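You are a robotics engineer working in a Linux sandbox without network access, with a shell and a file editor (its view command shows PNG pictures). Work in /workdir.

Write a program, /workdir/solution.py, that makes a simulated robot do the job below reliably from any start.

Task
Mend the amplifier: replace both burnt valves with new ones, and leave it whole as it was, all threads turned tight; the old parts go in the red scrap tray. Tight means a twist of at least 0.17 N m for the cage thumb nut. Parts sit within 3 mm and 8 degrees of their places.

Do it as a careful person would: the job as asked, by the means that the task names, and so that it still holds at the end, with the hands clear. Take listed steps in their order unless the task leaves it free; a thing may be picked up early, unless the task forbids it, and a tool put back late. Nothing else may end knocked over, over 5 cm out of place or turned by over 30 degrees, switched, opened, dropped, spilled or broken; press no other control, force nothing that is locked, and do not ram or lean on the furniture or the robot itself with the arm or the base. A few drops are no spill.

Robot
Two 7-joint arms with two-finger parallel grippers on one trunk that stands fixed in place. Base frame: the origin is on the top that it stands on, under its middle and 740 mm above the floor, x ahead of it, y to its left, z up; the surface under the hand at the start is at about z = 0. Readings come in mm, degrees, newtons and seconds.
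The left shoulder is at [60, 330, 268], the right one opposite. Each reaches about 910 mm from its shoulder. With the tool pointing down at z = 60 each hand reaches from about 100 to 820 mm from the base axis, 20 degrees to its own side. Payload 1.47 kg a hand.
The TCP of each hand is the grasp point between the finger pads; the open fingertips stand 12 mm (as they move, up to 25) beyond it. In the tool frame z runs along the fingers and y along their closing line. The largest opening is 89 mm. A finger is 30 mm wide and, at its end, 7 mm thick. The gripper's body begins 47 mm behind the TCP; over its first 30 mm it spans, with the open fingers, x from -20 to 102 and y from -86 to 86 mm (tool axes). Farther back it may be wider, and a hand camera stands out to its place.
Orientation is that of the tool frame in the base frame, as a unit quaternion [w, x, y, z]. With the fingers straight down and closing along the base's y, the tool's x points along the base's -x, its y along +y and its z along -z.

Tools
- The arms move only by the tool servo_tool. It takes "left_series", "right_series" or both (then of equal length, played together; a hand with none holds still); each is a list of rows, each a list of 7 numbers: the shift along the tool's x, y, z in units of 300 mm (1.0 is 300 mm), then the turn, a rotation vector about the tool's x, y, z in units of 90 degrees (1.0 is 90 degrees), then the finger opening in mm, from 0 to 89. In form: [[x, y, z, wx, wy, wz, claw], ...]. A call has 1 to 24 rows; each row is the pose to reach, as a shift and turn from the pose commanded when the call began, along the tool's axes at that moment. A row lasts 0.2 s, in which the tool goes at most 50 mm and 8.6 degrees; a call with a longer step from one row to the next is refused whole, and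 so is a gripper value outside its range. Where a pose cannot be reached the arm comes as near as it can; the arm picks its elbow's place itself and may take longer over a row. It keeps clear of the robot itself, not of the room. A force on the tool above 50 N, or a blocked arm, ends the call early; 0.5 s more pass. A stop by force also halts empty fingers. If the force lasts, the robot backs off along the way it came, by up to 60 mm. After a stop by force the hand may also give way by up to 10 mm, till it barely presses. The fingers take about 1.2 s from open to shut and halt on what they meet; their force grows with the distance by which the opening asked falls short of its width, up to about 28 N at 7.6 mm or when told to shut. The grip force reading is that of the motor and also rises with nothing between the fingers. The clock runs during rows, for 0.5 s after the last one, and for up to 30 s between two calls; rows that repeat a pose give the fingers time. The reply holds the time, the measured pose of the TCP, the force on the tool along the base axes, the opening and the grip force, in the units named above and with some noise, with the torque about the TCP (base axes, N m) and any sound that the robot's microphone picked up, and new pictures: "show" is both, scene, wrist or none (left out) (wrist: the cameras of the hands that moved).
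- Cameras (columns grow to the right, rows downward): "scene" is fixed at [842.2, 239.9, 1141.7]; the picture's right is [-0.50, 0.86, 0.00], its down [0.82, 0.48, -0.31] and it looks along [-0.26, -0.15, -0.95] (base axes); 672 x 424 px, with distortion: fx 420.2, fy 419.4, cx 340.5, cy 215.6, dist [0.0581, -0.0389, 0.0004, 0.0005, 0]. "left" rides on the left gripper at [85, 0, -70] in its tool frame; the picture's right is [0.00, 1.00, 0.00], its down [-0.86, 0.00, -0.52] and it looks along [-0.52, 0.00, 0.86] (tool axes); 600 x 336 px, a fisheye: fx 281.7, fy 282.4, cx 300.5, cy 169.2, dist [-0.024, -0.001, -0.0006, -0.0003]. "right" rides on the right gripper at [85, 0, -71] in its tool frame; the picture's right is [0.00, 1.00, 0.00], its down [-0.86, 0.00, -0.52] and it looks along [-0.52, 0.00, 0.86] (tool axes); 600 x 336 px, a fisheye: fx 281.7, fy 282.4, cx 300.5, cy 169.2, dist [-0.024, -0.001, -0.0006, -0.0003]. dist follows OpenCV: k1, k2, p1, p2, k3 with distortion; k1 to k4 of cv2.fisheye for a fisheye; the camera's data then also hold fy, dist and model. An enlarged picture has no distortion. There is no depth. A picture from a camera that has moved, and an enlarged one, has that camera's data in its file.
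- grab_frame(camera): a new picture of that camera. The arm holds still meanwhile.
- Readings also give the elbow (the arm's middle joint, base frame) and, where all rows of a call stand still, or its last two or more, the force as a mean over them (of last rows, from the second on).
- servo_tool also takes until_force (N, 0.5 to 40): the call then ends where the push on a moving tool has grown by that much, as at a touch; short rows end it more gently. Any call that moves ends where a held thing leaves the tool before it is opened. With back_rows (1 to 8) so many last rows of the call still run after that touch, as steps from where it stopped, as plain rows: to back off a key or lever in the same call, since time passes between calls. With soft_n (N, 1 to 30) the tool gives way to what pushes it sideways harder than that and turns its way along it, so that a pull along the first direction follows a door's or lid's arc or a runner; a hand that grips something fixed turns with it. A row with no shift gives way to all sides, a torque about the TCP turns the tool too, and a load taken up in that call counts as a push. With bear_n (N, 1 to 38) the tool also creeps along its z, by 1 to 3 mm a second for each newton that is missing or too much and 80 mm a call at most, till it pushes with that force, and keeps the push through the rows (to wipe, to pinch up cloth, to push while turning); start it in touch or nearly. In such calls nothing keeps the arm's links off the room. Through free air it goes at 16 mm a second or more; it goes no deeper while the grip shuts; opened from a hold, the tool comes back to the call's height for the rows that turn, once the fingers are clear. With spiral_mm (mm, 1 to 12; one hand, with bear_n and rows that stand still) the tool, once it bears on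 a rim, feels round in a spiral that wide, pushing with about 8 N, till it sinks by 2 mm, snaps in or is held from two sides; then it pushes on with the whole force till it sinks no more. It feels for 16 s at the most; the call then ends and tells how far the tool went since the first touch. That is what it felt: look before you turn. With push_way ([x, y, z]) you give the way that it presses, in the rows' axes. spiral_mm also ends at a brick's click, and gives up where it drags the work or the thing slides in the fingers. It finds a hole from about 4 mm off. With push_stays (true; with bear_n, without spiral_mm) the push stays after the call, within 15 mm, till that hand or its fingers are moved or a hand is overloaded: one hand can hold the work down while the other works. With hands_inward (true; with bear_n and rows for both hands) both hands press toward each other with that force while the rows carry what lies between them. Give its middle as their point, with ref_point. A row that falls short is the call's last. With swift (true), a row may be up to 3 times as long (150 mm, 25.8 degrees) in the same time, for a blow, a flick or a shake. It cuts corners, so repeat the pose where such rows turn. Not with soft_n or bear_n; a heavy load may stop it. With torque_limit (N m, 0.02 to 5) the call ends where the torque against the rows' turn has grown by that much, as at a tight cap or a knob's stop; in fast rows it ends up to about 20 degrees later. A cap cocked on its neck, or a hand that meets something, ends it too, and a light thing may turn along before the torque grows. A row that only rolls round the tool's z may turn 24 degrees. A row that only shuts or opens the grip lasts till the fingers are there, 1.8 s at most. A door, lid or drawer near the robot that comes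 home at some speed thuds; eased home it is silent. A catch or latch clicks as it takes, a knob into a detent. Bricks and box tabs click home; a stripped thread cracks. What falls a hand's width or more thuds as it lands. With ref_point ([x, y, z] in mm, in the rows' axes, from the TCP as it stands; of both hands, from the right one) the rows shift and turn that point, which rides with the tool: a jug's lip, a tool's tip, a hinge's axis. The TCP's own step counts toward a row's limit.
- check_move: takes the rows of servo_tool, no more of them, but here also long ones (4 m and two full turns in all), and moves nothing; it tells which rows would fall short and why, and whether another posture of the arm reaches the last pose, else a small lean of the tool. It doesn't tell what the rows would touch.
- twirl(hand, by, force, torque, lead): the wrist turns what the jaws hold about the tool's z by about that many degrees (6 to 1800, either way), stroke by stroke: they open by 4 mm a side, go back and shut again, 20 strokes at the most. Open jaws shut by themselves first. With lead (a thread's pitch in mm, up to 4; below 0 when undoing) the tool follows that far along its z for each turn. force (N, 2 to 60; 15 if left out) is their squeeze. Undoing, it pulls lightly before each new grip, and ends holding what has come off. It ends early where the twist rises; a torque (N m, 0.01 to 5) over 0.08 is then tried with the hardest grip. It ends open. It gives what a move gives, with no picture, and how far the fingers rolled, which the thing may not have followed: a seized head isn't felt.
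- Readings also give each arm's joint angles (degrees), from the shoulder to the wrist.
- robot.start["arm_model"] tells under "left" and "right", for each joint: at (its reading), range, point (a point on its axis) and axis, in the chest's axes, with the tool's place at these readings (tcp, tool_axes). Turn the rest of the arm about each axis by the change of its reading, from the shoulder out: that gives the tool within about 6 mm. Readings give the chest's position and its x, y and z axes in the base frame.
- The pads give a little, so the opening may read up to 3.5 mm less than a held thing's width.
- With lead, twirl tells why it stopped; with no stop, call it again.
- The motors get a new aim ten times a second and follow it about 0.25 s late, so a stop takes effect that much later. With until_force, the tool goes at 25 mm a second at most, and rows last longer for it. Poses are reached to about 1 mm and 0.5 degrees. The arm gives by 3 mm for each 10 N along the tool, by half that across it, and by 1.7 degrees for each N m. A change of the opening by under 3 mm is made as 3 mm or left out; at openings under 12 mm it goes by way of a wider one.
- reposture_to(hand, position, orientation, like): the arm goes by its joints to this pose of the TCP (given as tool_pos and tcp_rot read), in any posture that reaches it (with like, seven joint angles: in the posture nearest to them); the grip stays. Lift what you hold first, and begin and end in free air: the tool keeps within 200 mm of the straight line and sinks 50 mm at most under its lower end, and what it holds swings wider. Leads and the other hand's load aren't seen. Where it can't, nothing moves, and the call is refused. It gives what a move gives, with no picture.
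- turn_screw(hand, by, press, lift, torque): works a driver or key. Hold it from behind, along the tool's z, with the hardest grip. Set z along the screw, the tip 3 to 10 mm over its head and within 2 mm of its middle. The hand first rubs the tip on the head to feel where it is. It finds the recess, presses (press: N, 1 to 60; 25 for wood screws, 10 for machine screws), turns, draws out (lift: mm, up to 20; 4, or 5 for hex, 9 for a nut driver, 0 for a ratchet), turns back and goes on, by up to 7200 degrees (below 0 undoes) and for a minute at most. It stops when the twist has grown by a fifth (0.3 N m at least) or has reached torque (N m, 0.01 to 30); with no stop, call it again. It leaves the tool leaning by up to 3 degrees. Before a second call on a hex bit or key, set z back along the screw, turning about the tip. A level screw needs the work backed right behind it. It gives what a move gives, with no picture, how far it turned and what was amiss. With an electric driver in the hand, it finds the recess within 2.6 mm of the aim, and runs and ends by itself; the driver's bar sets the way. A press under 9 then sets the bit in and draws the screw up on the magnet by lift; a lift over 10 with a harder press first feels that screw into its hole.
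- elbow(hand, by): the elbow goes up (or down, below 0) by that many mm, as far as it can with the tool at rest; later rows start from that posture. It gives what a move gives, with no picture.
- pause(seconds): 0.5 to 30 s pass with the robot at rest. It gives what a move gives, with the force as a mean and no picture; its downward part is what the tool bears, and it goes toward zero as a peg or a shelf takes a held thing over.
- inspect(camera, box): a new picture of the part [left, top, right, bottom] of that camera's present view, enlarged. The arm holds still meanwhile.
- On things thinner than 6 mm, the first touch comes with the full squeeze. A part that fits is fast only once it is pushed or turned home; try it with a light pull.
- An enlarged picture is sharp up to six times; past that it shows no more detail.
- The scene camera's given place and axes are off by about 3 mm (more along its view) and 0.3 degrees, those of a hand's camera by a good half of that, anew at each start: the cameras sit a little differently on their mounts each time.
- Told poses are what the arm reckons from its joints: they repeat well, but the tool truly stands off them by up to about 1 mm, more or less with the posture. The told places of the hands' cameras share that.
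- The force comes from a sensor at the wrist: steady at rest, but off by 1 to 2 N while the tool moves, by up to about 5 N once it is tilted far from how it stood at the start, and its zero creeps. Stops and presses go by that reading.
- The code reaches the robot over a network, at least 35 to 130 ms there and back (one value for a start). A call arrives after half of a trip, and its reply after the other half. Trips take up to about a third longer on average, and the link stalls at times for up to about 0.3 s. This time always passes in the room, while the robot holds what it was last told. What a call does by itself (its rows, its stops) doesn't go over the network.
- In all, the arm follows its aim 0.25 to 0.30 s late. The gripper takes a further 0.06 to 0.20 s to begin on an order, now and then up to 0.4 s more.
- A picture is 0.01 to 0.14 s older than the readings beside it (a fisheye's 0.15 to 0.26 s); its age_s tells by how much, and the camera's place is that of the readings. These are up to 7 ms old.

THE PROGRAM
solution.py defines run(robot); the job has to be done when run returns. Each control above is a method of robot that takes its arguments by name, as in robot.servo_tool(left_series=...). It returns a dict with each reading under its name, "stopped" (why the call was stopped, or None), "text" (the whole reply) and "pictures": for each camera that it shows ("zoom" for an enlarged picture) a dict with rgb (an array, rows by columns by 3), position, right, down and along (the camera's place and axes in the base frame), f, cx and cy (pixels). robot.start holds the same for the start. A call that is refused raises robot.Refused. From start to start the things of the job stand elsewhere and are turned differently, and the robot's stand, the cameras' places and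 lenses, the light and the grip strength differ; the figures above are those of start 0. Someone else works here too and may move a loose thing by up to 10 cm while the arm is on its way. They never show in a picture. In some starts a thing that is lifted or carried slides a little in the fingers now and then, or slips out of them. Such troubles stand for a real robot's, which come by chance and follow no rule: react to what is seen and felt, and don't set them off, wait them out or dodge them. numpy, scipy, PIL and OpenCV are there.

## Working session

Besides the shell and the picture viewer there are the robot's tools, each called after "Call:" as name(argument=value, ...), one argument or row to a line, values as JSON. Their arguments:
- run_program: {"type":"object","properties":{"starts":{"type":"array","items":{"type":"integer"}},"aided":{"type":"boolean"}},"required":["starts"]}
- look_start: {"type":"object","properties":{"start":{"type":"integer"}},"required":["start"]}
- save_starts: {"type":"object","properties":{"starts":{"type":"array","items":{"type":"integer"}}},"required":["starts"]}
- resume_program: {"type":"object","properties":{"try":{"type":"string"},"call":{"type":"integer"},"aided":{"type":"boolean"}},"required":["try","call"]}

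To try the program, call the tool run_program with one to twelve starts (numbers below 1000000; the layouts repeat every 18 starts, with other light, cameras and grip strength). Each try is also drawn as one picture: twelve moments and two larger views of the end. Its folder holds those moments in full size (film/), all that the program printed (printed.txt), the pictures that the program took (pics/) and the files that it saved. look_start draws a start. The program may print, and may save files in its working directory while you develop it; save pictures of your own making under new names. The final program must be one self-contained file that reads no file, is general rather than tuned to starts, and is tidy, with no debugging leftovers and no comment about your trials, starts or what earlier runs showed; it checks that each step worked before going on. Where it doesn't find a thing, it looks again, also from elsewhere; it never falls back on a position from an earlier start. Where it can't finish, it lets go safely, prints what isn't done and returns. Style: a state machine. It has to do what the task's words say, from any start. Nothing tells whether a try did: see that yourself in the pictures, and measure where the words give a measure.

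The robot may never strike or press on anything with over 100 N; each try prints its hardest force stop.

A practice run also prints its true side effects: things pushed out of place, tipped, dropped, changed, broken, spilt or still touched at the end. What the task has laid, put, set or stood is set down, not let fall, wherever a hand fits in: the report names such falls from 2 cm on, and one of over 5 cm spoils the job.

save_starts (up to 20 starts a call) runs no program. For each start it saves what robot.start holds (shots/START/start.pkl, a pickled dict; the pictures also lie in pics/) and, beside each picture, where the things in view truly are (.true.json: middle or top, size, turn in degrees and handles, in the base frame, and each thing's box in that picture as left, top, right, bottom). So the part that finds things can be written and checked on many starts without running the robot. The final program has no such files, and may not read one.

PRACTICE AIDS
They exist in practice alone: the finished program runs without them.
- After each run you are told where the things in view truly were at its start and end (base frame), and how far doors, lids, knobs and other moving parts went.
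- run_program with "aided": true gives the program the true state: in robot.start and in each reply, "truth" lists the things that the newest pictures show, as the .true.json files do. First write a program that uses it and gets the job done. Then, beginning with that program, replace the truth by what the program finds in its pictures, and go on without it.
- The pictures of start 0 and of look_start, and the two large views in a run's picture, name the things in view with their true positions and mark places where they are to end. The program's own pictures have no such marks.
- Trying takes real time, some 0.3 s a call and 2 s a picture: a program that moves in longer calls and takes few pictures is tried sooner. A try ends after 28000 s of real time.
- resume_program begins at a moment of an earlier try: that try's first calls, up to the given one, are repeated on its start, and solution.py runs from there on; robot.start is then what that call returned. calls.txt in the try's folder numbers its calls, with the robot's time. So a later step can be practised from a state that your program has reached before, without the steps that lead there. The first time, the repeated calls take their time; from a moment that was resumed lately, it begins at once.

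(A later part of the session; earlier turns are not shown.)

```bash
cd /workdir && cat src/h_hand.py
```

```text
# ---------------------------------------------------------------- a hand that knows the room

NUT_GRIP, CAGE_GRIP, VALVE_GRIP = 27.5, 85.0, 32.0
NUT_WIDTH, CAGE_WIDTH, GLASS_WIDTH, PAD_HALF = 24.8, 52.0, 28.8, 15.0
STRIPE_SIDES = (55, -55, 70, -70, 90, -90, 120, -120)
LOW_FLIGHT, ROLL, WIDE_GAPE, NARROW_GAPE = 110.0, 21.0, 46.0, 39.0
TIGHT, TIGHT_ENOUGH = 0.25, 0.215
ELBOW_UP = (0, -20, 0, 90, 0, 100, 0)


def from_above(pose, height, side):
    """The tool on a part's axis at that height, its camera turned by side from the part's x."""
    return pose * Pose(EZ * height, pointing_down(side))


def by_the_edge(pose, reach):
    """The tool over a nut, with the pads reaching only so far past its middle along its x."""
    return from_above(pose.moved(pose.R[:, 0] * (reach - PAD_HALF)), NUT_GRIP, 180)


def nut_grips(nut):
    """Ways to take a loose nut from above: (cost, tool pose). By a wall the pads are set off and the tool leans."""
    footing, grips = nut * NUT_ON_RIM.inverse() if on_edge(nut) else nut, []
    for side, offset, lean in itertools.product(range(0, 360, 15), (0, 8, -8, 11, -11, 14, -14), (0, 8, -8, 16, -16)):
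        tips = level(side) * offset + EZ * (NUT_GRIP - fingertip(NUT_WIDTH) + PAD_HALF * math.radians(abs(lean)))
        askew = abs(wrap(side, 180)) if on_edge(nut) else 0
        grips.append(((offset / 5) ** 2 + (lean / 6) ** 2 + askew / 15,
                      footing * Pose(tips, pointing_down(side, lean)).advanced(-fingertip(NUT_WIDTH))))
    return grips


def rolled_for(hold):
    """The turn about a held valve's axis that brings the hand to the side of its x."""
    return flat_pose(0, 0, -heading(hold.R.T @ vec(0.3, 0, -1)))


class Hand(Arm):
    """An arm that finds its way round the things, looks at them, takes them and lets them go."""

    def __init__(self, link, side, room):
        super().__init__(link, side)
        self.room, self.other, self.calibrations = room, None, 0
        self.home = Pose((420, 380 if side == "left" else -380, 360), pointing_down(0))
        self.home_joints = self.chain.solve(self.home, ELBOW_UP, upright=True)

    # ---- finding ways

    def outward(self, point):
        return heading(point - self.chain.shoulder)

    def span(self, point):
        return norm((point - self.chain.shoulder)[:2])

    def easiest(self, point, sides):
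        """The camera's headings, those first that leave the wrist most room."""
        return sorted(sides, key=lambda side: abs(wrap(side - self.outward(point))))

    def skin(self, claw):
        if self.load:
            return np.vstack([gripper_points(self.load.width), self.load.points(self.load.hold)])
        return gripper_points(claw)

    def load_boxes(self):
        return [self.load.box(self.pose * self.load.hold)] if self.load else []

    def obstacles(self):
        """What the forearm, and what the upper arm, could run into."""
        room = self.room
        return room.boxes_above(LOW_FLIGHT - 5), [leaflet_ridge(room.leaflet)] if room.leaflet else []

    def reaches(self, *poses):
        """Whether the tool gets from its home through these poses with the wrist off its stop."""
        start, joints, obstacles = self.home, self.home_joints, self.obstacles()
        for pose in poses:
            course = self.course(pose, start, joints, obstacles)
            if course is None or abs(course[1][6]) > self.chain.high[6] - 12:
                return False
            start, joints = pose, course[1]
        return True

    def is_clear(self, poses, skin):
        """Whether a way keeps off the things, the other arm and whatever else lies on the table."""
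        poses = [a.toward(b, share) for a, b in zip(poses, poses[1:]) for share in (0, 0.33, 0.67)] + poses[-1:]
        world = np.array([pose(skin) for pose in poses])
        other = self.other.shape() + self.other.load_boxes()
        gaps = np.minimum(self.room.clearance(poses, skin), distance_to(other, world).min(1))
        heights = world[..., 2].min(1)
        gap, height = 22.0, LOW_FLIGHT
        for end in (0, -1):
            away = np.linalg.norm((world - world[end])[..., :2], axis=-1).max(1)
            gap = np.minimum(gap, gaps[end] - 2 + 0.2 * away)
            height = np.minimum(height, heights[end] - 10 + np.maximum(0, away - 60))
        return bool(np.all((gaps >= gap) & (heights >= height)))

    def way_to(self, goal, skin):
        """The poses on a clear way to the goal, straight or over the things; or None."""
        obstacles = self.obstacles()
        for height in (0, 150, 200, 250, 300, 370):
            raised = [pose.moved(EZ * (height - pose.p[2])) for pose in (self.aim, goal) if pose.p[2] < height - 10]
            if height and not raised:
                continue
            poses, joints = [self.aim], self.joints
            for station in raised + [goal]:
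                course = self.course(station, poses[-1], joints, obstacles)
                if course is None:
                    break
                poses, joints = poses + course[0] + course[0][-1:], course[1]
            else:
                if self.is_clear(poses, skin):
                    return poses
        return None

    # ---- moving

    def try_flight(self, goal, claw=None):
        """Goes to the goal through free air, slowly where it sinks low. Tells whether there was a way."""
        claw = self.claw if claw is None or self.load else claw
        if max(self.aim.gap(goal)) < 0.5 and claw == self.claw:
            return True
        skin = self.skin(max(claw, self.claw))
        poses = self.way_to(goal, skin)
        if poses is None:
            return False
        rows = []
        for a, b in zip(poses, poses[1:] + poses[-1:]):
            sinks = b.p[2] < a.p[2] - 5 and b(skin)[:, 2].min() < LOW_FLIGHT - 10
            rows += self.line(a, b, claw, 16 if sinks else 50, 25)
        ending = self.upright_joints(goal)
        leg = 5 if ending is not None and self.arm_room(ending, self.obstacles())[1] < 45 else 24
        for first in range(0, len(rows), leg):
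            self.check_free(self.play(rows[first:first + leg], swift=True))
            self.raise_elbow()
        if max(self.pose.gap(goal)) > 3:
            self.aim = self.pose
            self.move(goal, rest=1)
        return max(self.pose.gap(goal)) < 4

    def fly(self, goal, claw=None):
        if not (self.try_flight(goal, claw) or self.try_flight(self.home, claw) and self.try_flight(goal, claw)):
            raise Setback(f"the {self.side} hand finds no way to {goal.p.round()}")

    def upright_joints(self, pose):
        return self.chain.solve(pose, np.r_[ELBOW_UP[:3], self.joints[3:]], upright=True)

    def raise_elbow(self):
        """Brings an elbow that has swung aside back on top, if the tool has room to sway meanwhile."""
        joints = self.joints
        if self.chain.swivel(joints) < 12 and abs(joints[2]) < 60:
            return
        upright = self.upright_joints(self.aim)
        if upright is None or abs(upright[6]) > self.chain.high[6] - 4:
            return
        sway = [self.chain.forward(between)[0] for between in np.linspace(joints, upright, 9)]
        if self.is_clear(sway, self.skin(self.claw)):
            self.check_free(self.reposture(upright))

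    def go_home(self):
        if max(self.aim.gap(self.home)) > 3:
            self.fly(self.home, 89)

    def check_free(self, stopped):
        """Makes sure that a move has met nothing."""
        self.check_load()
        if not stopped and norm(self.force) > 15:
            self.go(self.pose)
            stopped = "it presses on something"
        if stopped:
            raise Setback(f"the {self.side} hand was stopped: {stopped}")

    def move(self, *poses, **options):
        """A straight move that is to meet nothing."""
        self.check_free(self.go(*poses, **options))

    def feel(self, goal, force, step=5.0):
        """A slow straight move. Tells whether it met something."""
        stopped = self.go(goal, step=step, until_force=force)
        self.check_load()
        return bool(stopped)

    def grope(self, force, spiral):
        """Feels round with the load for a way in, and comes back to the middle if there is none."""
        start, way = self.aim, [float(v) for v in self.aim.R.T @ -EZ]
        stopped = self.play([(start, self.claw)] * 2, bear_n=force, push_way=way, spiral_mm=spiral)
        self.check_load()
        if not stopped:
            self.move(start.moved(EZ * (self.aim.p - start.p)[2]), step=3)

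    def push_down(self, limit, lowest):
        """Pushes down in short steps to a snap, that force or that height, trimming out the arm's sideways give."""
        line, snaps = self.pose, self.link.snaps
        for _ in range(14):
            here, force = self.pose, self.force
            if self.link.snaps > snaps or force[2] > limit or here.p[2] < lowest:
                break
            trim = (line.p - here.p + 0.15 * force) * (1, 1, 0)
            if self.go(Pose(self.aim.p + trim - 3.5 * EZ, line.R @ here.R.T @ self.aim.R), rest=1):
                break
        self.go(Pose((*line.p[:2], self.pose.p[2]), line.R), step=5)
        self.check_load()

    def line_up(self, goal):
        """Goes to the goal exactly."""
        self.move(goal, step=25)
        self.settle(goal)

    def wind_up(self, direction):
        """Rolls the wrist to the end from which it can turn furthest that way, and returns how far that is."""
        back, forth = self.roll_room()
        self.play(self.rolls(self.aim, (back + 6) if direction > 0 else (forth - 6), self.claw))
        return direction * (forth - back - 12)

    def wrench(self):
        """Rolls on slowly while the wrist has room. Tells whether the nut bears a tight twist, or twice halts one."""
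        halts = 0
        for _ in range(6):
            start, twist, room = self.aim, -self.torque[2], self.roll_room()[1] - 8
            if twist >= TIGHT_ENOUGH or halts == 2 or room < 15:
                break
            stopped = self.play(self.rolls(start, min(room, 70), self.claw, twist=5),
                                torque_limit=float(np.clip(TIGHT - twist, 0.12, 0.28)))
            halts += bool(stopped) and start.gap(self.aim)[1] < 10
        return halts == 2 or -self.torque[2] >= TIGHT_ENOUGH

    def draw_back(self, distance):
        """Backs off along the tool's axis, or straight up where that way is barred."""
        back = self.aim.advanced(-distance)
        if not self.course(back, self.aim, self.joints) or self.feel(back, 20 if self.load else 6, 10):
            self.feel(self.aim.moved(EZ * distance), 20, 10)

    def withdraw(self):
        """Draws back from whatever the fingers are close to."""
        self.grip(self.claw if self.load else max(self.claw, min(89, self.opening + 8)), rest=1)
        near = self.room.amplifier and self.room.clearance([self.aim], self.skin(self.claw))[0] < 25
        if near or norm(self.aim.p - self.other.aim.p) < 200:
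            self.draw_back(60)
        self.check_load()

    # ---- looking

    def try_look(self, point, radius, distance, side=None, slant=18.0):
        """A close-up of the point from about that side, with the tool leaning outward if it is far; or None."""
        outward = self.outward(point)
        side = outward if side is None else side
        for further, swing, lean in itertools.product((0, 70), (0, 35, -35, 70, -70), (0, 15, 30)):
            axes = turn(level(outward - 90), lean) @ pointing_down(side + swing)
            goal = self.camera.vantage(point, axes, distance + further, slant)
            if self.room.clearance([goal], self.skin(89))[0] > 12 and self.try_flight(goal, 89):
                view = self.camera.close_up(point, radius)
                view.screens += self.load_boxes() + self.other.load_boxes()
                return view
        return None

    def look(self, point, radius, distance, side=None, slant=18.0):
        view = self.try_look(point, radius, distance, side, slant)
        if view is None:
            raise Setback(f"the {self.side} camera gets no view of {point.round()}")
        return view

    def look_round(self, point, radius, distance, swings=(70, -70)):
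        """Close-ups from those of several sides that the hand gets to."""
        views = [self.try_look(point, radius, distance, self.outward(point) + swing, 16) for swing in swings]
        return [view for view in views if view]

    def calibrate(self, outline, pose, height, radius, distance):
        """Finds how far the camera sits off its told place, and returns the views that this took."""
        point, side = pose(EZ * height), self.outward(pose.p) + (0, 40, -40)[self.calibrations % 3]
        self.calibrations += 1
        views = [self.look(point, radius, distance, side + swing, slant)
                 for swing, slant in ((-90, 32), (90, 32), (90, 6))]
        error = mount_error(views, outline, pose, height)
        if error is None:
            raise Setback(f"the {self.side} camera's views do not agree")
        self.camera.error = error
        return [view.placed(view.pose.moved(view.tool.R @ error)) for view in views]

    def sight(self, part, pose, slack):
        """The part's pose as the camera sees it from here, or None if it is not about there."""
        outline, middle, radius = LOOKS[part.kind]
        view = self.camera.close_up(pose(EZ * middle), radius + 4)
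        screens = self.room.boxes(part) if part.kind == "valve" else ()
        fit = fit_outline([view], outline, pose, slack, screens)
        return fit.pose if fit.support > 0.45 else None

    def has_in_view(self, part):
        rim = part.pose(ring(9, 8, LOOKS[part.kind][1]))
        return not hidden_by(self.room.boxes(part), (self.pose * self.camera.mount).p, rim).any()

    def see_loose(self, part, near, swings=(70, -70)):
        """The pose of a part that lies about at that place of a floor, from close views; or None."""
        room = self.room
        outline, middle, radius = LOOKS[part.kind]
        views = self.look_round(near(EZ * max(middle, 18)), radius + 47, 230, swings)
        if not views:
            return None
        floor, screens = near.p[2], room.boxes(part)
        if part.kind == "nut":
            return fit_loose_nut(views, near, screens)
        if part.kind == "cage":
            as_before = flat_pose(*near.p[:2], part.pose.yaw + wrap(near.yaw - part.pose.yaw, 180))
            fit = fit_outline(views, outline, as_before, [8, 8, 0, 0, 0, 6])
            return fit.pose if fit.support > 0.55 else None
        base = Plan(views, near.p, 40, 2.0, room.part_boxes(part)).locate(base_pattern(floor), [0])[0][1].p + EZ * floor
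        pose = fit_loose_valve(views, base, screens)
        if pose is None and norm(base - near.p) > 10:
            pose = fit_loose_valve(views, near.p, screens)
        if pose is None or looks_burnt(views, pose) != (part in room.burnt):
            return None
        if abs(pose.R[2, 2]) > 0.15:
            return pose
        return flat_pose(*pose(EZ * VALVE_BASE)[:2], heading(pose.R[:, 2])) * resting_valve(-2, floor)

    def see_seated(self, part, seat):
        """The pose of a part that sits on that seat or a little above it, from close views; or None."""
        outline, middle, radius = LOOKS[part.kind]
        views, tilt = self.look_round(seat(EZ * (middle + 5)), radius + 15, 200), 4 * (part.kind == "valve")
        if not views:
            return None
        screens = self.room.boxes_above(seat.p[2] + 15, part) if part.kind == "valve" else ()
        fit = fit_outline(views, outline, seat.moved(EZ * 5), [2, 2, 7, tilt, tilt, 0], screens)
        return fit.pose if fit.support > 0.45 else None

    def circle(self, pose, screens, slack):
        """Looks at a valve from over its top at three rolls; returns its pose, x toward its stripe, or None."""
        back, forth = self.roll_room()
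        way, views = math.copysign(120, back + forth), []
        for roll in ((back + forth) / 2 - way, way, way):
            rows = self.rolls(self.aim, roll, self.claw)
            self.play(rows + rows[-1:] * 2)
            views.append(self.camera.close_up(pose.p, 52))
        fit = fit_outline(views, valve_outline, pose, slack, screens)
        pose, clarity = stripe_turned(views, fit.pose, screens)
        return pose if fit.support > 0.4 and clarity > 0.12 else None

    def see_load(self):
        """Measures how the load sits between the fingers, which keep it in their middle plane."""
        part = self.load
        outline, middle, radius = LOOKS[part.kind]
        pivot = part.hold(EZ * middle) * (1, 0, 1)
        axes = axes_from(part.hold.R[:, 2] * (1, 0, 1), part.hold.R[:, 0] * (1, part.kind != "cage", 1))
        held = Pose(pivot, axes).advanced(-middle)
        view = self.camera.close_up(self.pose(pivot), radius)
        view.screens = self.finger_boxes()
        merits = {}
        for shift, tilt in ((2, 3), (6, 12), (12, 25)):
            if max(merits, default=0) < 0.58:
                fit = fit_outline([view], outline, view.tool * held, [shift, 1.5, shift, 0, tilt, 0],
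                                  frame=view.tool * Pose(pivot, np.eye(3)))
                merits[fit.support - norm(fit.pose(EZ * middle) - view.tool(pivot)) / 150] = fit.pose
        self.check_load()
        if max(merits) < 0.42:
            raise Setback(f"the {part.name} is not seen as it should sit in the {self.side} hand")
        part.hold = view.tool.inverse() * merits[max(merits)]

    # ---- choosing grips and places

    def top_grip(self, valve, pose):
        """A grip on a valve's top, and the socket that the hand can plug it into with that grip, if there is one."""
        room, skin = self.room, gripper_points(GLASS_WIDTH + 12)
        sockets = sorted(room.free_seats(valve), key=lambda socket: -self.span((room.amplifier * socket).p))
        for lean, side, socket in itertools.product((0, 14), STRIPE_SIDES, sockets):
            grip = Pose(EZ * VALVE_GRIP, pointing_down(side, lean))
            seated = room.amplifier * socket * grip
            if (room.clearance([seated, pose * grip], skin, valve).min() > 3
                    and self.reaches(seated.moved(EZ * 125), seated) and self.reaches(pose * grip)):
                return pose * grip, socket
        for side in self.easiest(pose.p, pose.yaw + np.arange(0, 360, 30)):
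            tool = from_above(pose, VALVE_GRIP, side - pose.yaw)
            if room.clearance([tool], skin, valve)[0] > 3 and self.reaches(tool):
                return tool, None
        raise Setback(f"the {self.side} hand has no grip on the {valve.name}")

    def upright_grip(self, part):
        """The handiest clear grip from above on a loose nut or cage: (tool, gape), or None."""
        room, pose, is_cage = self.room, part.pose, part.kind == "cage"
        grips = [(0.0, from_above(pose, CAGE_GRIP, side)) for side in (0, 180)] if is_cage else nut_grips(pose)
        ways, ranks = [(tool.moved(EZ * 7), tool.advanced(-50)) for _, tool in grips], []
        for extra, spare in ((0.0, 20), (2.0, 9)):
            gape = (CAGE_WIDTH if is_cage else NUT_WIDTH) + spare
            gaps = np.min([room.clearance(tools, gripper_points(gape), part) for tools in zip(*ways)], 0)
            ranks += [(cost + extra + abs(wrap(tool.yaw - self.outward(pose.p))) / 90, k, gape)
                      for k, ((cost, tool), gap) in enumerate(zip(grips, gaps)) if gap > 4]
        for _, k, gape in sorted(ranks)[:100]:
            tool = grips[k][1]
            onward = [(room.amplifier * part.seat * pose.inverse() * tool).moved(EZ * 115)] if is_cage else []
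            if self.reaches(tool) and self.reaches(*onward):
                return tool, gape
        return None

    def lying_grip(self, valve, pose, uses, gape):
        """The best grip of one of these uses on a valve that lies or leans: (tool, width, gape), or None."""
        grips = [grip for grip in valve_grips(pose) if grip[1] in uses]
        if not grips or self.span(pose.p) > 780:
            return None
        gaps = np.min([self.room.clearance([grip[2].advanced(-back) for grip in grips], gripper_points(gape), valve)
                       for back in (0, 12, 50)], 0)
        ranks = sorted((grip[0] - min(gap, 4) / 2, k) for k, (grip, gap) in enumerate(zip(grips, gaps))
                       if gap >= 1.5 + min(valve.misses, 2))
        for _, k in ranks[:60]:
            if self.reaches(grips[k][2].advanced(-60), grips[k][2]):
                return (*grips[k][2:], gape)
        return None

    def rolling_stroke(self, valve, uses):
        """How shut fingertips on top of a valve roll it toward where it can be taken so: (tool, way), or None."""
        pose, room, skin = valve.pose, self.room, gripper_points(12)
        if abs(pose.R[2, 2]) > 0.15 or self.span(pose.p) > 780:
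            return None
        for distance, sign in itertools.product((15, 30, 45), (1, -1)):
            way = sign * unit(np.cross(EZ, pose.R[:, 2]))
            track = np.array([pose(EZ * z) + way * gone for z in (-30, -10, 10, 35) for gone in (10, distance)])
            if (distance_to(room.boxes(valve), track).min() < 13
                    or not self.lying_grip(valve, pose.moved(way * distance), uses, WIDE_GAPE)):
                continue
            sides = self.easiest(pose.p, (heading(way), heading(-way)))
            for side, lean, (along, radius) in itertools.product(sides, (0, 10), ((11, 14.4), (VALVE_BASE, 16))):
                touch = pose(EZ * along) + EZ * radius - way * ROLL / 2
                tool = Pose(touch, pointing_down(side, lean)).advanced(-fingertip(12))
                ends = [tool, tool.moved(way * 2 * ROLL)]
                if room.clearance(ends, skin, valve).min() > 5 and self.reaches(tool.moved(EZ * 40), *ends):
                    return tool, way
        return None

    def toppling_hold(self):
        """The table's place in the tool's frame at which to let go of a nut that is held on edge.

        Held by its rim it hangs aslant and falls flat; held by its faces it can only be stood on its rim again."""
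        nut = self.load
        skin = np.vstack([self.skin(self.claw), gripper_points(nut.width + 14)])
        places = [Pose(nut.hold(EZ * NUT_HEIGHT / 2), axes_from(nut.hold.R[:, 0], EX) @ turn(EY, slant))
                  for slant in ((42, -42) if nut.width > 20 else (0,))]
        depths = [place.inverse()(skin)[:, 2].min() for place in places]
        return places[np.argmax(depths)].advanced(max(depths) - 2)

    def parkings(self, part, hold, reserved=()):
        """Bare places for a nut or the cage, handy to the left hand and reached with that hold, the best first."""
        room, options, left = self.room, [], self if self.side == "left" else self.other
        (length, _), (width, _), _ = EXTENTS[part.kind]
        cells = room.floor_cells[::2, ::2].reshape(-1, 3)
        floor_room = room.floor_room(reserved)
        cells = cells[floor_room(cells) > width + 10]
        costs = [norm(cell - room.amplifier.p) / 100 + max(0, 280 - norm(cell - room.block.p)) / 30
                 + max(0, self.span(cell) - 600, 3 * (left.span(cell) - 640)) / 30 for cell in cells]
        for yaw in range(0, 360, 15):
            spine = np.outer(np.linspace(-1, 1, 7) * (length - 0.6 * width), level(yaw))
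            spares = floor_room(cells[:, None] + spine).min(1) - width
            side = yaw + hold.inverse().yaw
            options += [(cost - min(spare, 40) / 8 + abs(wrap(side - self.outward(cell))) / 120, *cell[:2], yaw)
                        for cell, cost, spare in zip(cells, costs, spares) if spare > 10]
        skin = gripper_points(2 * width + 24)
        for _, x, y, yaw in sorted(options):
            tool = flat_pose(x, y, yaw) * hold.inverse()
            if (room.clearance([tool.moved(EZ * 15), tool.moved(EZ * 60)], skin).min() > 14
                    and self.reaches(tool.moved(EZ * 90), tool)):
                yield flat_pose(x, y, yaw)

    # ---- taking and letting go

    def check_load(self):
        part = self.load
        if part and self.opening < part.width - 6:
            part.state, part.pose, self.load = "missing", self.pose * part.hold, None
            raise Setback(f"the {part.name} has slipped out of the {self.side} hand")

    def close_on(self, part, tool, width, leeway=3.5):
        """Comes in along the tool's axis and shuts on the part."""
        depth, gape = (tool.p - self.aim.p) @ tool.R[:, 2], self.claw
        self.line_up(tool.advanced(-depth))
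        before = self.aim
        if self.feel(before.advanced(depth), 5):
            short = (tool.p - self.pose.p) @ tool.R[:, 2]
            if short > 2.5:
                self.go(before)
                raise Setback(f"the {self.side} fingers met something {short:.0f} mm short of the {part.name}")
        self.settle(tool)
        found = self.grip(max(12, width - 14) if width > 20 else 0)
        if abs(found - width) > leeway:
            self.grip(gape)
            self.go(before)
            raise Setback(f"the {self.side} fingers shut to {found:.0f} mm on the {part.name}")

    def carry(self, part, pose):
        """Notes that the part between the fingers, which has that pose, now goes with the hand."""
        if part.state == "loose":
            self.room.vacate(part, pose)
        part.state, part.rise, part.width, part.hold = "held", 0.0, self.opening, self.pose.inverse() * pose
        self.load, part.rolls = part, 0

    def take(self, part, pose, tool, width, leeway=3.5):
        self.close_on(part, tool, width, leeway)
        self.carry(part, pose)

    def take_over(self, part, pose, tool, width):
        """Takes the other hand's load; that hand opens and draws back."""
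        giver = self.other
        self.take(part, pose, tool, width)
        giver.load = None
        giver.grip(giver.opening + 23)
        giver.move(giver.aim.advanced(-65), step=25)
        self.check_load()

    def draw_out(self, distance, step):
        """Lifts the load slowly out of its seat, and leaves it there if it does not come."""
        start = self.aim
        stopped = self.go(start.moved(EZ * distance), step=step)
        self.check_load()
        if stopped or self.force[2] < -7:
            name = self.load.name
            self.feel(start, 8)
            self.let_go("missing", 60, 12)
            raise Setback(f"the {name} does not come out")

    def let_go(self, state, back, gape=14):
        """Opens and draws back along the tool's axis."""
        part, self.load = self.load, None
        part.state, part.pose = state, self.pose * part.hold
        self.grip(part.width + gape)
        self.draw_back(back)

    def set_down(self, tool, state):
        """Lowers the load until it rests, with the tool about there, and lets go."""
        self.fly(tool.moved(EZ * 30))
        self.move(tool.moved(EZ * 16), step=8)
        touched = self.feel(tool.moved(-EZ * 12), 2.5)
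        if not touched or self.pose.p[2] > tool.p[2] + 12:
            self.move(tool.moved(EZ * 30))
            raise Setback(f"the {self.load.name} does not come to rest where it should")
        self.let_go(state, 45)

    def lay_down(self, options, floor, state, suits=lambda x, y, yaw: True):
        """Lays the held valve on a floor, at the best suitable (cost, x, y, heading of its top) within reach."""
        valve, room = self.load, self.room
        rolled, skin = rolled_for(valve.hold), gripper_points(valve.width + 14)
        slopes = (28, 36, 45) if abs(valve.hold.R[2, 2]) > 0.8 else (-2, 15, 28)
        options = sorted((cost + slope / 10, x, y, yaw, slope) for cost, x, y, yaw in options for slope in slopes)
        for _, x, y, yaw, slope in options[:3000]:
            tool = flat_pose(x, y, yaw) * resting_valve(slope, floor) * rolled * valve.hold.inverse()
            way = [tool.moved(EZ * 3), tool.moved(EZ * 30), *(tool.advanced(-back) for back in (15, 30, 45))]
            if (room.clearance(way, skin).min() > 4 and room.clearance(way, skin[skin[:, 2] < -60]).min() > 12
                    and self.reaches(tool.moved(EZ * 100), tool, tool.advanced(-45)) and suits(x, y, yaw)
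                    and self.try_flight(tool.moved(EZ * 30))):
                self.set_down(tool, state)
                valve.pose = flat_pose(x, y, yaw) * resting_valve(-2, floor)
                return
        raise Setback(f"there is no place to lay the {valve.name}")

    def lower_onto(self, seat, early, force=3):
        """Lowers the load along the seat's axis; tells how far above the seat it meets that force."""
        tool = seat * self.load.hold.inverse()
        self.line_up(tool.moved(EZ * (early + 5)))
        self.feel(self.aim.moved(-EZ * (early + 9)), force, 2.5)
        return self.height_over(seat)

    def height_over(self, seat):
        return (self.pose * self.load.hold).p[2] - seat.p[2]
```

```bash
cd /workdir && sed -n 1,400p src/i_job.py
```

```text
# ---------------------------------------------------------------- the job

PITCH, SNUG, ON_RIM = 1.0, 0.13, 10.8
SHUT, NUT_SHUT, NUT_GAPE = 2.0, NUT_WIDTH - 14, NUT_WIDTH + 8
PASSING, FIRM = ("passing",), ("passing", "firm")
HANDOVERS = {giver: Pose((500, -130 * way, 270), axes_from(level(80 * way) + 0.84 * EZ, EZ) @ turn(EZ, 15 * way))
             for giver, way in (("right", 1), ("left", -1))}
TURNOVER, FINGER_GAP = Pose((500, -60, 280), axes_from(EY + EZ, EZ) @ turn(EX, -35)), 2.5
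LAST_RESORTS = {"give_up": "lower_loads", "lower_loads": "finish", "finish": "report"}


class Job:
    """The state machine: each state does one step, checks it and names the next state.

    A state that fails raises a Setback, which leads through recover and survey back to choose."""

    def __init__(self, robot):
        self.link, self.room = Link(robot), Room()
        hands = {side: Hand(self.link, side, self.room) for side in HANDS}
        self.left, self.right = self.hands = tuple(hands.values())
        self.left.other, self.right.other = self.right, self.left
        for side, hand in hands.items():
            hand.camera = Camera(self.link, side, hands)
        self.scene = Camera(self.link, "scene", hands)
        self.first_views = [self.scene.lens, self.left.camera.lens, self.right.camera.lens]
        self.hand = self.part = self.socket = self.purpose = self.grip = self.stroke = None
        self.measured = False
        self.visits, self.setbacks = collections.Counter(), collections.Counter()

    def step(self, state):
        self.visits[state] += 1
        try:
            return getattr(self, state)()
        except (Setback, self.link.robot.Refused, np.linalg.LinAlgError) as setback:
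            print(f"{state}: {setback}")
            self.setbacks[state] += 1
            hopeless = self.setbacks[state] >= 6 or sum(self.setbacks.values()) >= 20
            return LAST_RESORTS.get(state, "give_up" if hopeless else "recover")

    def nearest(self, point):
        return sorted(self.hands, key=lambda hand: hand.span(point))

    # ---- deciding

    def choose(self):
        room, cage = self.room, [self.room.cage]
        if self.visits["choose"] > 150:
            return "give_up"
        for self.hand in self.hands:
            if self.hand.load:
                self.part = self.hand.load
                return "use_load"
        steps = [(room.nuts + cage + room.burnt, "missing", "search_seats"),
                 (room.nuts, "stray", "fetch_part"), (room.nuts, "fitted", "undo_nut"), (cage, "fitted", "lift_cage"),
                 (room.burnt, "loose", "fetch_lying"), (room.burnt, "fitted", "pull_valve"),
                 (room.new, "started", "press_valve"), (room.new, "missing", "search_seats"),
                 (room.new, "standing", "fetch_standing"), (room.new, "loose", "fetch_lying"),
                 (cage, "loose", "fetch_part"), (room.nuts, "started", "tighten_nut"),
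                 (room.nuts, "loose", "fetch_part")]
        for parts, state, step in steps:
            for self.part in parts:
                if self.part.state == state:
                    return step if self.measured or state == "missing" else "measure"
        return "finish"

    def use_load(self):
        room, part = self.room, self.part
        if part in room.burnt:
            return "scrap" if self.hand is self.left else "set_aside"
        if part in room.new:
            return "measure" if self.purpose == "plug" and not self.measured else self.purpose
        if self.hand is self.right:
            return "take_nut_back" if self.purpose == "turn_over" else "park"
        if on_edge(part.hold) or any(other.state != "mended" for other in room.new + [room.cage] if other is not part):
            return "park"
        if part is room.cage:
            return "fit_cage" if self.measured else "park"
        return "fit_nut" if self.measured else "measure"

    # ---- looking over the table

    def survey(self):
        room, known = self.room, self.room.amplifier
        views, self.first_views = self.first_views, []
        for side in (90, 0, -90):
            self.left.go_home()
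            self.right.go_home()
            views.append(self.right.look(vec(580, -240, 0), 900, 480, -side))
            self.right.go_home()
            views += [self.left.look(point, 900, 480, side) for point in (vec(560, 100, 0), vec(600, 420, 0))]
            views.append(self.scene.whole())
            if room.furnish(views):
                break
        else:
            raise Setback("the amplifier, the tray and the valve block are not all in sight")
        if known and np.all(np.less(known.gap(room.amplifier), (9, 3))):
            room.amplifier = known
        room.map_floor(views)
        return "choose"

    def measure(self):
        """Fixes the amplifier's pose by its two posts."""
        hand, room, places = self.left, self.room, []
        self.right.go_home()
        for seat in room.posts:
            nut = next((nut for nut in room.nuts if nut.seat is seat and nut.state in ON_SEAT), None)
            outline = nut_outline if nut else stud_outline if room.cage.state in ON_SEAT else post_outline
            pose, height = (room.where(nut), NUT_HEIGHT) if nut else (room.amplifier * seat, STUD_TOP - CAGE_TOP)
            if hand.camera.error.any():
                swings = ((45, -45), (100, 10), (-10, -100))[self.setbacks["measure"] % 3]
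                views = [hand.look(pose(EZ * height), 32, 170, hand.outward(pose.p) + swing, 16) for swing in swings]
            else:
                views = hand.calibrate(outline, pose, height, 32, 155)
            fit = fit_outline(views, outline, seek_outline(views, outline, pose, 16, 0, 0.8), [2, 2, 0, 0, 0, 0])
            if fit.support < 0.45:
                raise Setback("a post of the amplifier is not where it was")
            places.append(fit.pose.p)
        if abs(norm((places[0] - places[1])[:2]) - 2 * POST_X) > 1.5:
            raise Setback("the amplifier's posts do not match")
        room.amplifier = flat_pose(*np.mean(places, 0)[:2], heading(places[0] - places[1]))
        self.measured = True
        return "choose"

    def check_seat(self):
        """Looks whether the part that was just fitted sits right down."""
        hand, part = self.hand, self.part
        seat = self.room.where(part)
        pose = hand.sight(part, seat, [0.7, 0.7, 5, 0, 0, 0])
        if pose is None or abs(pose.p[2] - seat.p[2]) > 3:
            pose = hand.see_seated(part, seat)
        if pose is None:
            part.state, part.pose = "missing", seat
        elif pose.p[2] - seat.p[2] > 3:
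            self.reopen(part.seat, pose)
        else:
            return "choose"
        raise Setback(f"the {part.name} does not sit in its place")

    def reopen(self, seat, pose):
        """Notes that the part is on that seat with that pose, and has to come off it."""
        part = self.part
        part.state = "standing" if part in self.room.new else "fitted"
        part.seat, part.pose, part.rise = seat, pose, max(0.0, pose.p[2] - seat.p[2])

    # ---- searching for a missing part

    def pick_out(self, parts, places):
        """Looks closely at the likely places in turn, for parts of one sort. Tells whether all were found."""
        room, parts, looks = self.room, list(parts), 0
        swings = ((70, -70), (110, -20), (20, -110))[self.part.misses % 3]
        for near in places:
            if not parts or looks >= 6:
                break
            if distance_to(room.part_boxes(), near(EZ * 10)[None])[0] < 8:
                continue
            part, looks = parts[0], looks + 1
            hand = self.left if part.kind != "valve" and self.left.span(near.p) < 700 else self.nearest(near.p)[0]
            if hand is self.right and not hand.camera.error.any():
                self.see_block()
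            hand.other.go_home()
            pose = hand.see_loose(part, near, swings)
            if pose:
                scrapped, stray = part in room.burnt and room.in_tray(pose.p), part.kind == "nut" and near.p[2] > 0
                part.state, part.pose = "scrapped" if scrapped else "stray" if stray else "loose", pose
                parts.pop(0)
        return not parts

    def search_seats(self):
        room, part = self.room, self.part
        for seat in room.free_seats(part) if part.pose else ():
            place = room.amplifier * seat
            if norm((place.p - part.pose.p)[:2]) < 35:
                hand = self.nearest(place.p)[0] if part in room.new else self.left
                hand.other.go_home()
                pose = hand.see_seated(part, place)
                if pose:
                    self.reopen(seat, pose)
                    return "choose"
        by_block = part in room.new and (part.pose is None or norm(part.pose.p - room.block.p) < 170)
        return "search_block" if by_block else "search_near"

    def search_near(self):
        part = self.part
        centre = part.pose.p * (1, 1, 0)
        hand = self.nearest(centre)[0]
        hand.other.go_home()
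        views = hand.look_round(centre, 260, 400, (80, -80))
        if views and self.pick_out([part], self.room.likely_places(part.kind, views, centre, 220)):
            return "choose"
        return "search_block" if part in self.room.new else "search_table"

    def see_block(self):
        """Looks at the valve block anew, and returns a wide view of it and some close ones."""
        hand, room = self.right, self.room
        self.left.go_home()
        wide = hand.look(room.block.p, 300, 400, 100)
        fit = fit_outline([wide], block_outline, room.block, [8, 8, 0, 0, 0, 5], fine=1.0)
        if fit.support < 0.4:
            raise Setback("the valve block is not where it was")
        if hand.camera.error.any():
            side = hand.outward(fit.pose.p)
            views = [hand.look(fit.pose(EZ * 30), 130, 240, side + swing, 22) for swing in (90, -90)]
        else:
            views = hand.calibrate(block_outline, fit.pose, BLOCK_HEIGHT, 130, 240)
        room.block = fit_outline(views, block_outline, fit.pose, [4, 4, 0, 0, 0, 2]).pose
        return wide, views

    def search_block(self):
        """Looks for the new valves in the block's holes, then round about it."""
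        room, (wide, views) = self.room, self.see_block()
        for valve in room.new:
            if valve.state == "standing" and valve.pose.p[2] < SEATED_HEIGHT - 10:
                valve.state = "missing"
        wanted = [valve for valve in room.new if valve.state == "missing"]
        for x in both(HOLE_X):
            hole = room.block * flat_pose(x, 0, 0, STANDING_HEIGHT)
            fit = fit_outline(views, valve_outline, hole, [2, 2, 0, 3, 3, 0], block_boxes(room.block))
            if wanted and fit.support > 0.45:
                valve = wanted.pop(0)
                valve.state, valve.pose = "standing", fit.pose
        if not wanted or self.pick_out(wanted, room.likely_places("valve", [wide] + views, room.block.p, 260)):
            return "choose"
        self.part = next(valve for valve in wanted if valve.state == "missing")
        return "search_table"

    def search_table(self):
        room, part = self.room, self.part
        centres = [vec(x, y, 0) for x in (340, 620) for y in (-380, -120, 140, 400)]
        for centre in sorted(centres, key=lambda centre: norm(centre - (part.pose or room.block).p)):
            hand = self.nearest(centre)[0]
            hand.other.go_home()
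            views = hand.look_round(centre, 260, 400, (80, -80))
            if views and self.pick_out([part], room.likely_places(part.kind, views, centre, 180)[:3]):
                return "choose"
        if part in room.burnt and part.misses:
            part.state = "lost"
        raise Setback(f"the {part.name} is not found")

    def find_again(self):
        """Looks where a valve that was just moved has come to rest."""
        valve = self.part
        valve.state, base = "missing", valve.pose(EZ * VALVE_BASE)
        self.pick_out([valve], [flat_pose(base[0], base[1], 0, self.room.floor_under(base))])
        return "choose"

    # ---- nuts and cage

    def grasp_nut(self, direction):
        """Shuts on a nut that is on its post, with the wrist ready for a stroke that way."""
        hand, nut = self.left, self.part
        pose = self.room.where(nut)
        self.right.go_home()
        hand.fly(from_above(pose, NUT_GRIP + 45, hand.outward(pose.p) - pose.yaw), 36)
        pose = hand.sight(nut, pose, [4, 4, 0, 0, 0, 0])
        if pose is None:
            raise Setback("the thumb nut is not where it was")
        self.hand, self.stroke = hand, hand.wind_up(direction)
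        hand.close_on(nut, from_above(pose, NUT_GRIP, hand.aim.yaw - pose.yaw), NUT_WIDTH)

    def undo_nut(self):
        """Turns the nut stroke by stroke, until a light pull lifts it."""
        hand, nut = self.left, self.part
        self.grasp_nut(-1)
        lead = PITCH * self.stroke / 360
        for _ in range(12):
            rows = [(hand.aim, NUT_SHUT)] + hand.rolls(hand.aim, self.stroke, NUT_SHUT, lead)
            end, pull = rows[-1][0], bool(nut.rise > 4.2)
            nut.rise -= lead
            stopped = hand.play(rows + [(end.advanced(-3), NUT_SHUT)] * 3 * pull, swift=True)
            if stopped or abs(hand.opening - NUT_WIDTH) > 3:
                nut.state, nut.pose = "missing", self.room.where(nut)
                raise Setback("the fingers have lost the thumb nut")
            if pull and hand.force[2] > -2.5:
                hand.carry(nut, hand.pose * from_above(flat_pose(0, 0, 0), NUT_GRIP, 0).inverse())
                hand.draw_out(20, 5)
                return "choose"
            hand.play([(end, NUT_SHUT)] * pull + [(end, NUT_GAPE)] + hand.rolls(end, -self.stroke, NUT_GAPE))
        nut.state, nut.pose = "missing", self.room.amplifier * nut.seat
        raise Setback("the thumb nut does not come off")

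    def lift_cage(self):
        hand, cage = self.left, self.part
        pose = self.room.where(cage)
        side = hand.easiest(pose.p, (pose.yaw, pose.yaw + 180))[0] - pose.yaw
        self.right.go_home()
        hand.fly(from_above(pose, CAGE_GRIP + 60, side), 75)
        pose = hand.sight(cage, pose, [4, 4, 0, 0, 0, 3])
        if pose is None:
            raise Setback("the cage is not where it was")
        hand.take(cage, pose, from_above(pose, CAGE_GRIP, side), CAGE_WIDTH)
        hand.draw_out(18, 5)
        hand.move(hand.aim.advanced(-100), step=20)
        return "choose"

    def park(self):
        """Sets a nut or the cage on bare table. A nut leaves the cage its place, and is laid flat if it is on edge."""
        hand, room, part, reserved = self.hand, self.room, self.part, []
        topples = on_edge(part.hold)
        if not topples:
            hand.see_load()
        if part is not room.cage and room.cage.state == "fitted":
            hold = from_above(flat_pose(0, 0, 0), CAGE_GRIP, 0).inverse()
            reserved = [cage_box(place) for place in itertools.islice(self.left.parkings(room.cage, hold), 1)]
        hold = hand.toppling_hold() if topples else part.hold
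        for place in itertools.islice(hand.parkings(part, hold, reserved), 80):
            tool = place * hold.inverse()
            if hand.try_flight(tool.moved(EZ * 30)):
                break
        else:
            hand.go_home()
            raise Setback(f"there is no room on the table for the {part.name}")
        if topples:
            hand.move(tool, step=6)
            hand.let_go("missing", 45)
        else:
            hand.set_down(tool, "loose")
            part.pose = flat_pose(*part.pose.p[:2], part.pose.yaw)
        return "choose"

    def fetch_part(self):
        """Decides how to take a loose nut or the cage; the right hand helps with a nut that the left cannot get at."""
        part, self.purpose = self.part, None
        for self.hand in self.hands if part.kind == "nut" else [self.left]:
            self.grip = self.hand.upright_grip(part)
            if self.grip:
                return "lift_part"
        if part.state != "stray":
            raise Setback(f"the {part.name} lies where no hand can take it")
        part.state = "loose"
        return "choose"

    def lift_part(self):
        hand, part, (tool, gape) = self.hand, self.part, self.grip
        if part is self.room.cage:
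            slack, width, leeway = [4, 4, 0, 0, 0, 3], CAGE_WIDTH, 3.5
        elif on_edge(part.pose):
            slack, width, leeway = [0, 3, 3, 5, 0, 0], (NUT_WIDTH + NUT_HEIGHT) / 2, 10
        else:
            slack, width, leeway = [4, 4, 0, 0, 0, 0], NUT_WIDTH, 3.5
        hand.other.go_home()
        hand.fly(tool.advanced(-50), gape)
        pose = hand.sight(part, part.pose, slack) if hand.has_in_view(part) else part.pose
        if pose is None:
            part.state = "missing"
            return "choose"
        hand.take(part, pose, pose * part.pose.inverse() * tool, width, leeway)
        hand.move(hand.aim.advanced(-40), step=15)
        return "choose"

    def fit_cage(self):
        hand, room, cage = self.left, self.room, self.part
        seat = room.amplifier * cage.seat
        self.right.go_home()
        hand.fly((seat * cage.hold.inverse()).moved(EZ * 122))
        hand.see_load()
        tool = seat * cage.hold.inverse()
        hand.move(tool.moved(EZ * 122))
        if not hand.feel(tool.moved(EZ * 18), 5) and hand.lower_onto(seat, 11) > 3:
            hand.grope(8, 4)
        if hand.height_over(seat) > 3:
            hand.move(tool.moved(EZ * 122), step=15)
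            raise Setback("the cage does not go onto its posts")
        hand.let_go("mended", 60, 20)
        return "check_seat"

    def fit_nut(self):
        hand, room, nut = self.left, self.room, self.part
        nut.seat = room.free_seats(nut)[0]
        seat = room.amplifier * nut.seat
        hand.fly(from_above(seat, NUT_GRIP + 48, hand.outward(seat.p) - seat.yaw))
        self.stroke = hand.wind_up(1)
        hand.grip(hand.claw, rest=1)
        hand.see_load()
        fit = fit_outline([hand.camera.close_up(seat(EZ * 6), 14)], stud_outline, seat, [2.5, 2.5, 0, 0, 0, 0])
        if fit.support < 0.4:
            raise Setback("the post is not where it was")
        seat = Pose(fit.pose.p, turn(EZ, (hand.aim * nut.hold).yaw))
        if hand.lower_onto(seat, 11) > 8.5:
            hand.grope(6, 3)
        rise, held = hand.height_over(seat), nut.hold.inverse()
        if rise <= 2 and self.visits["take_nut_edge"] < 6:
            return "take_nut_edge"
        if not 2 < rise < 8.5:
            hand.move(hand.aim.advanced(-30))
            raise Setback("the thumb nut does not find its post")
        nut.rise = rise
        if norm(held.p - EZ * NUT_GRIP) > 2.5 or angle_between(held.R[:, 2], -EZ) > 3.5:
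            hand.let_go("started", 45, 8)
            return "choose"
        nut.state, hand.load = "started", None
        return "screw_down"

    def take_nut_edge(self):
        """A nut that slides over its thread is upside down. Takes it anew so that a part of it stands out sideways."""
        hand, nut = self.left, self.part
        pose = flat_pose(*(hand.pose * nut.hold).p[:2], hand.aim.yaw + 180, CAGE_TOP)
        hand.let_go("fitted", 15, 10)
        hand.take(nut, pose, by_the_edge(pose, 4), NUT_WIDTH)
        hand.draw_out(20, 5)
        return "turn_nut_over"
```

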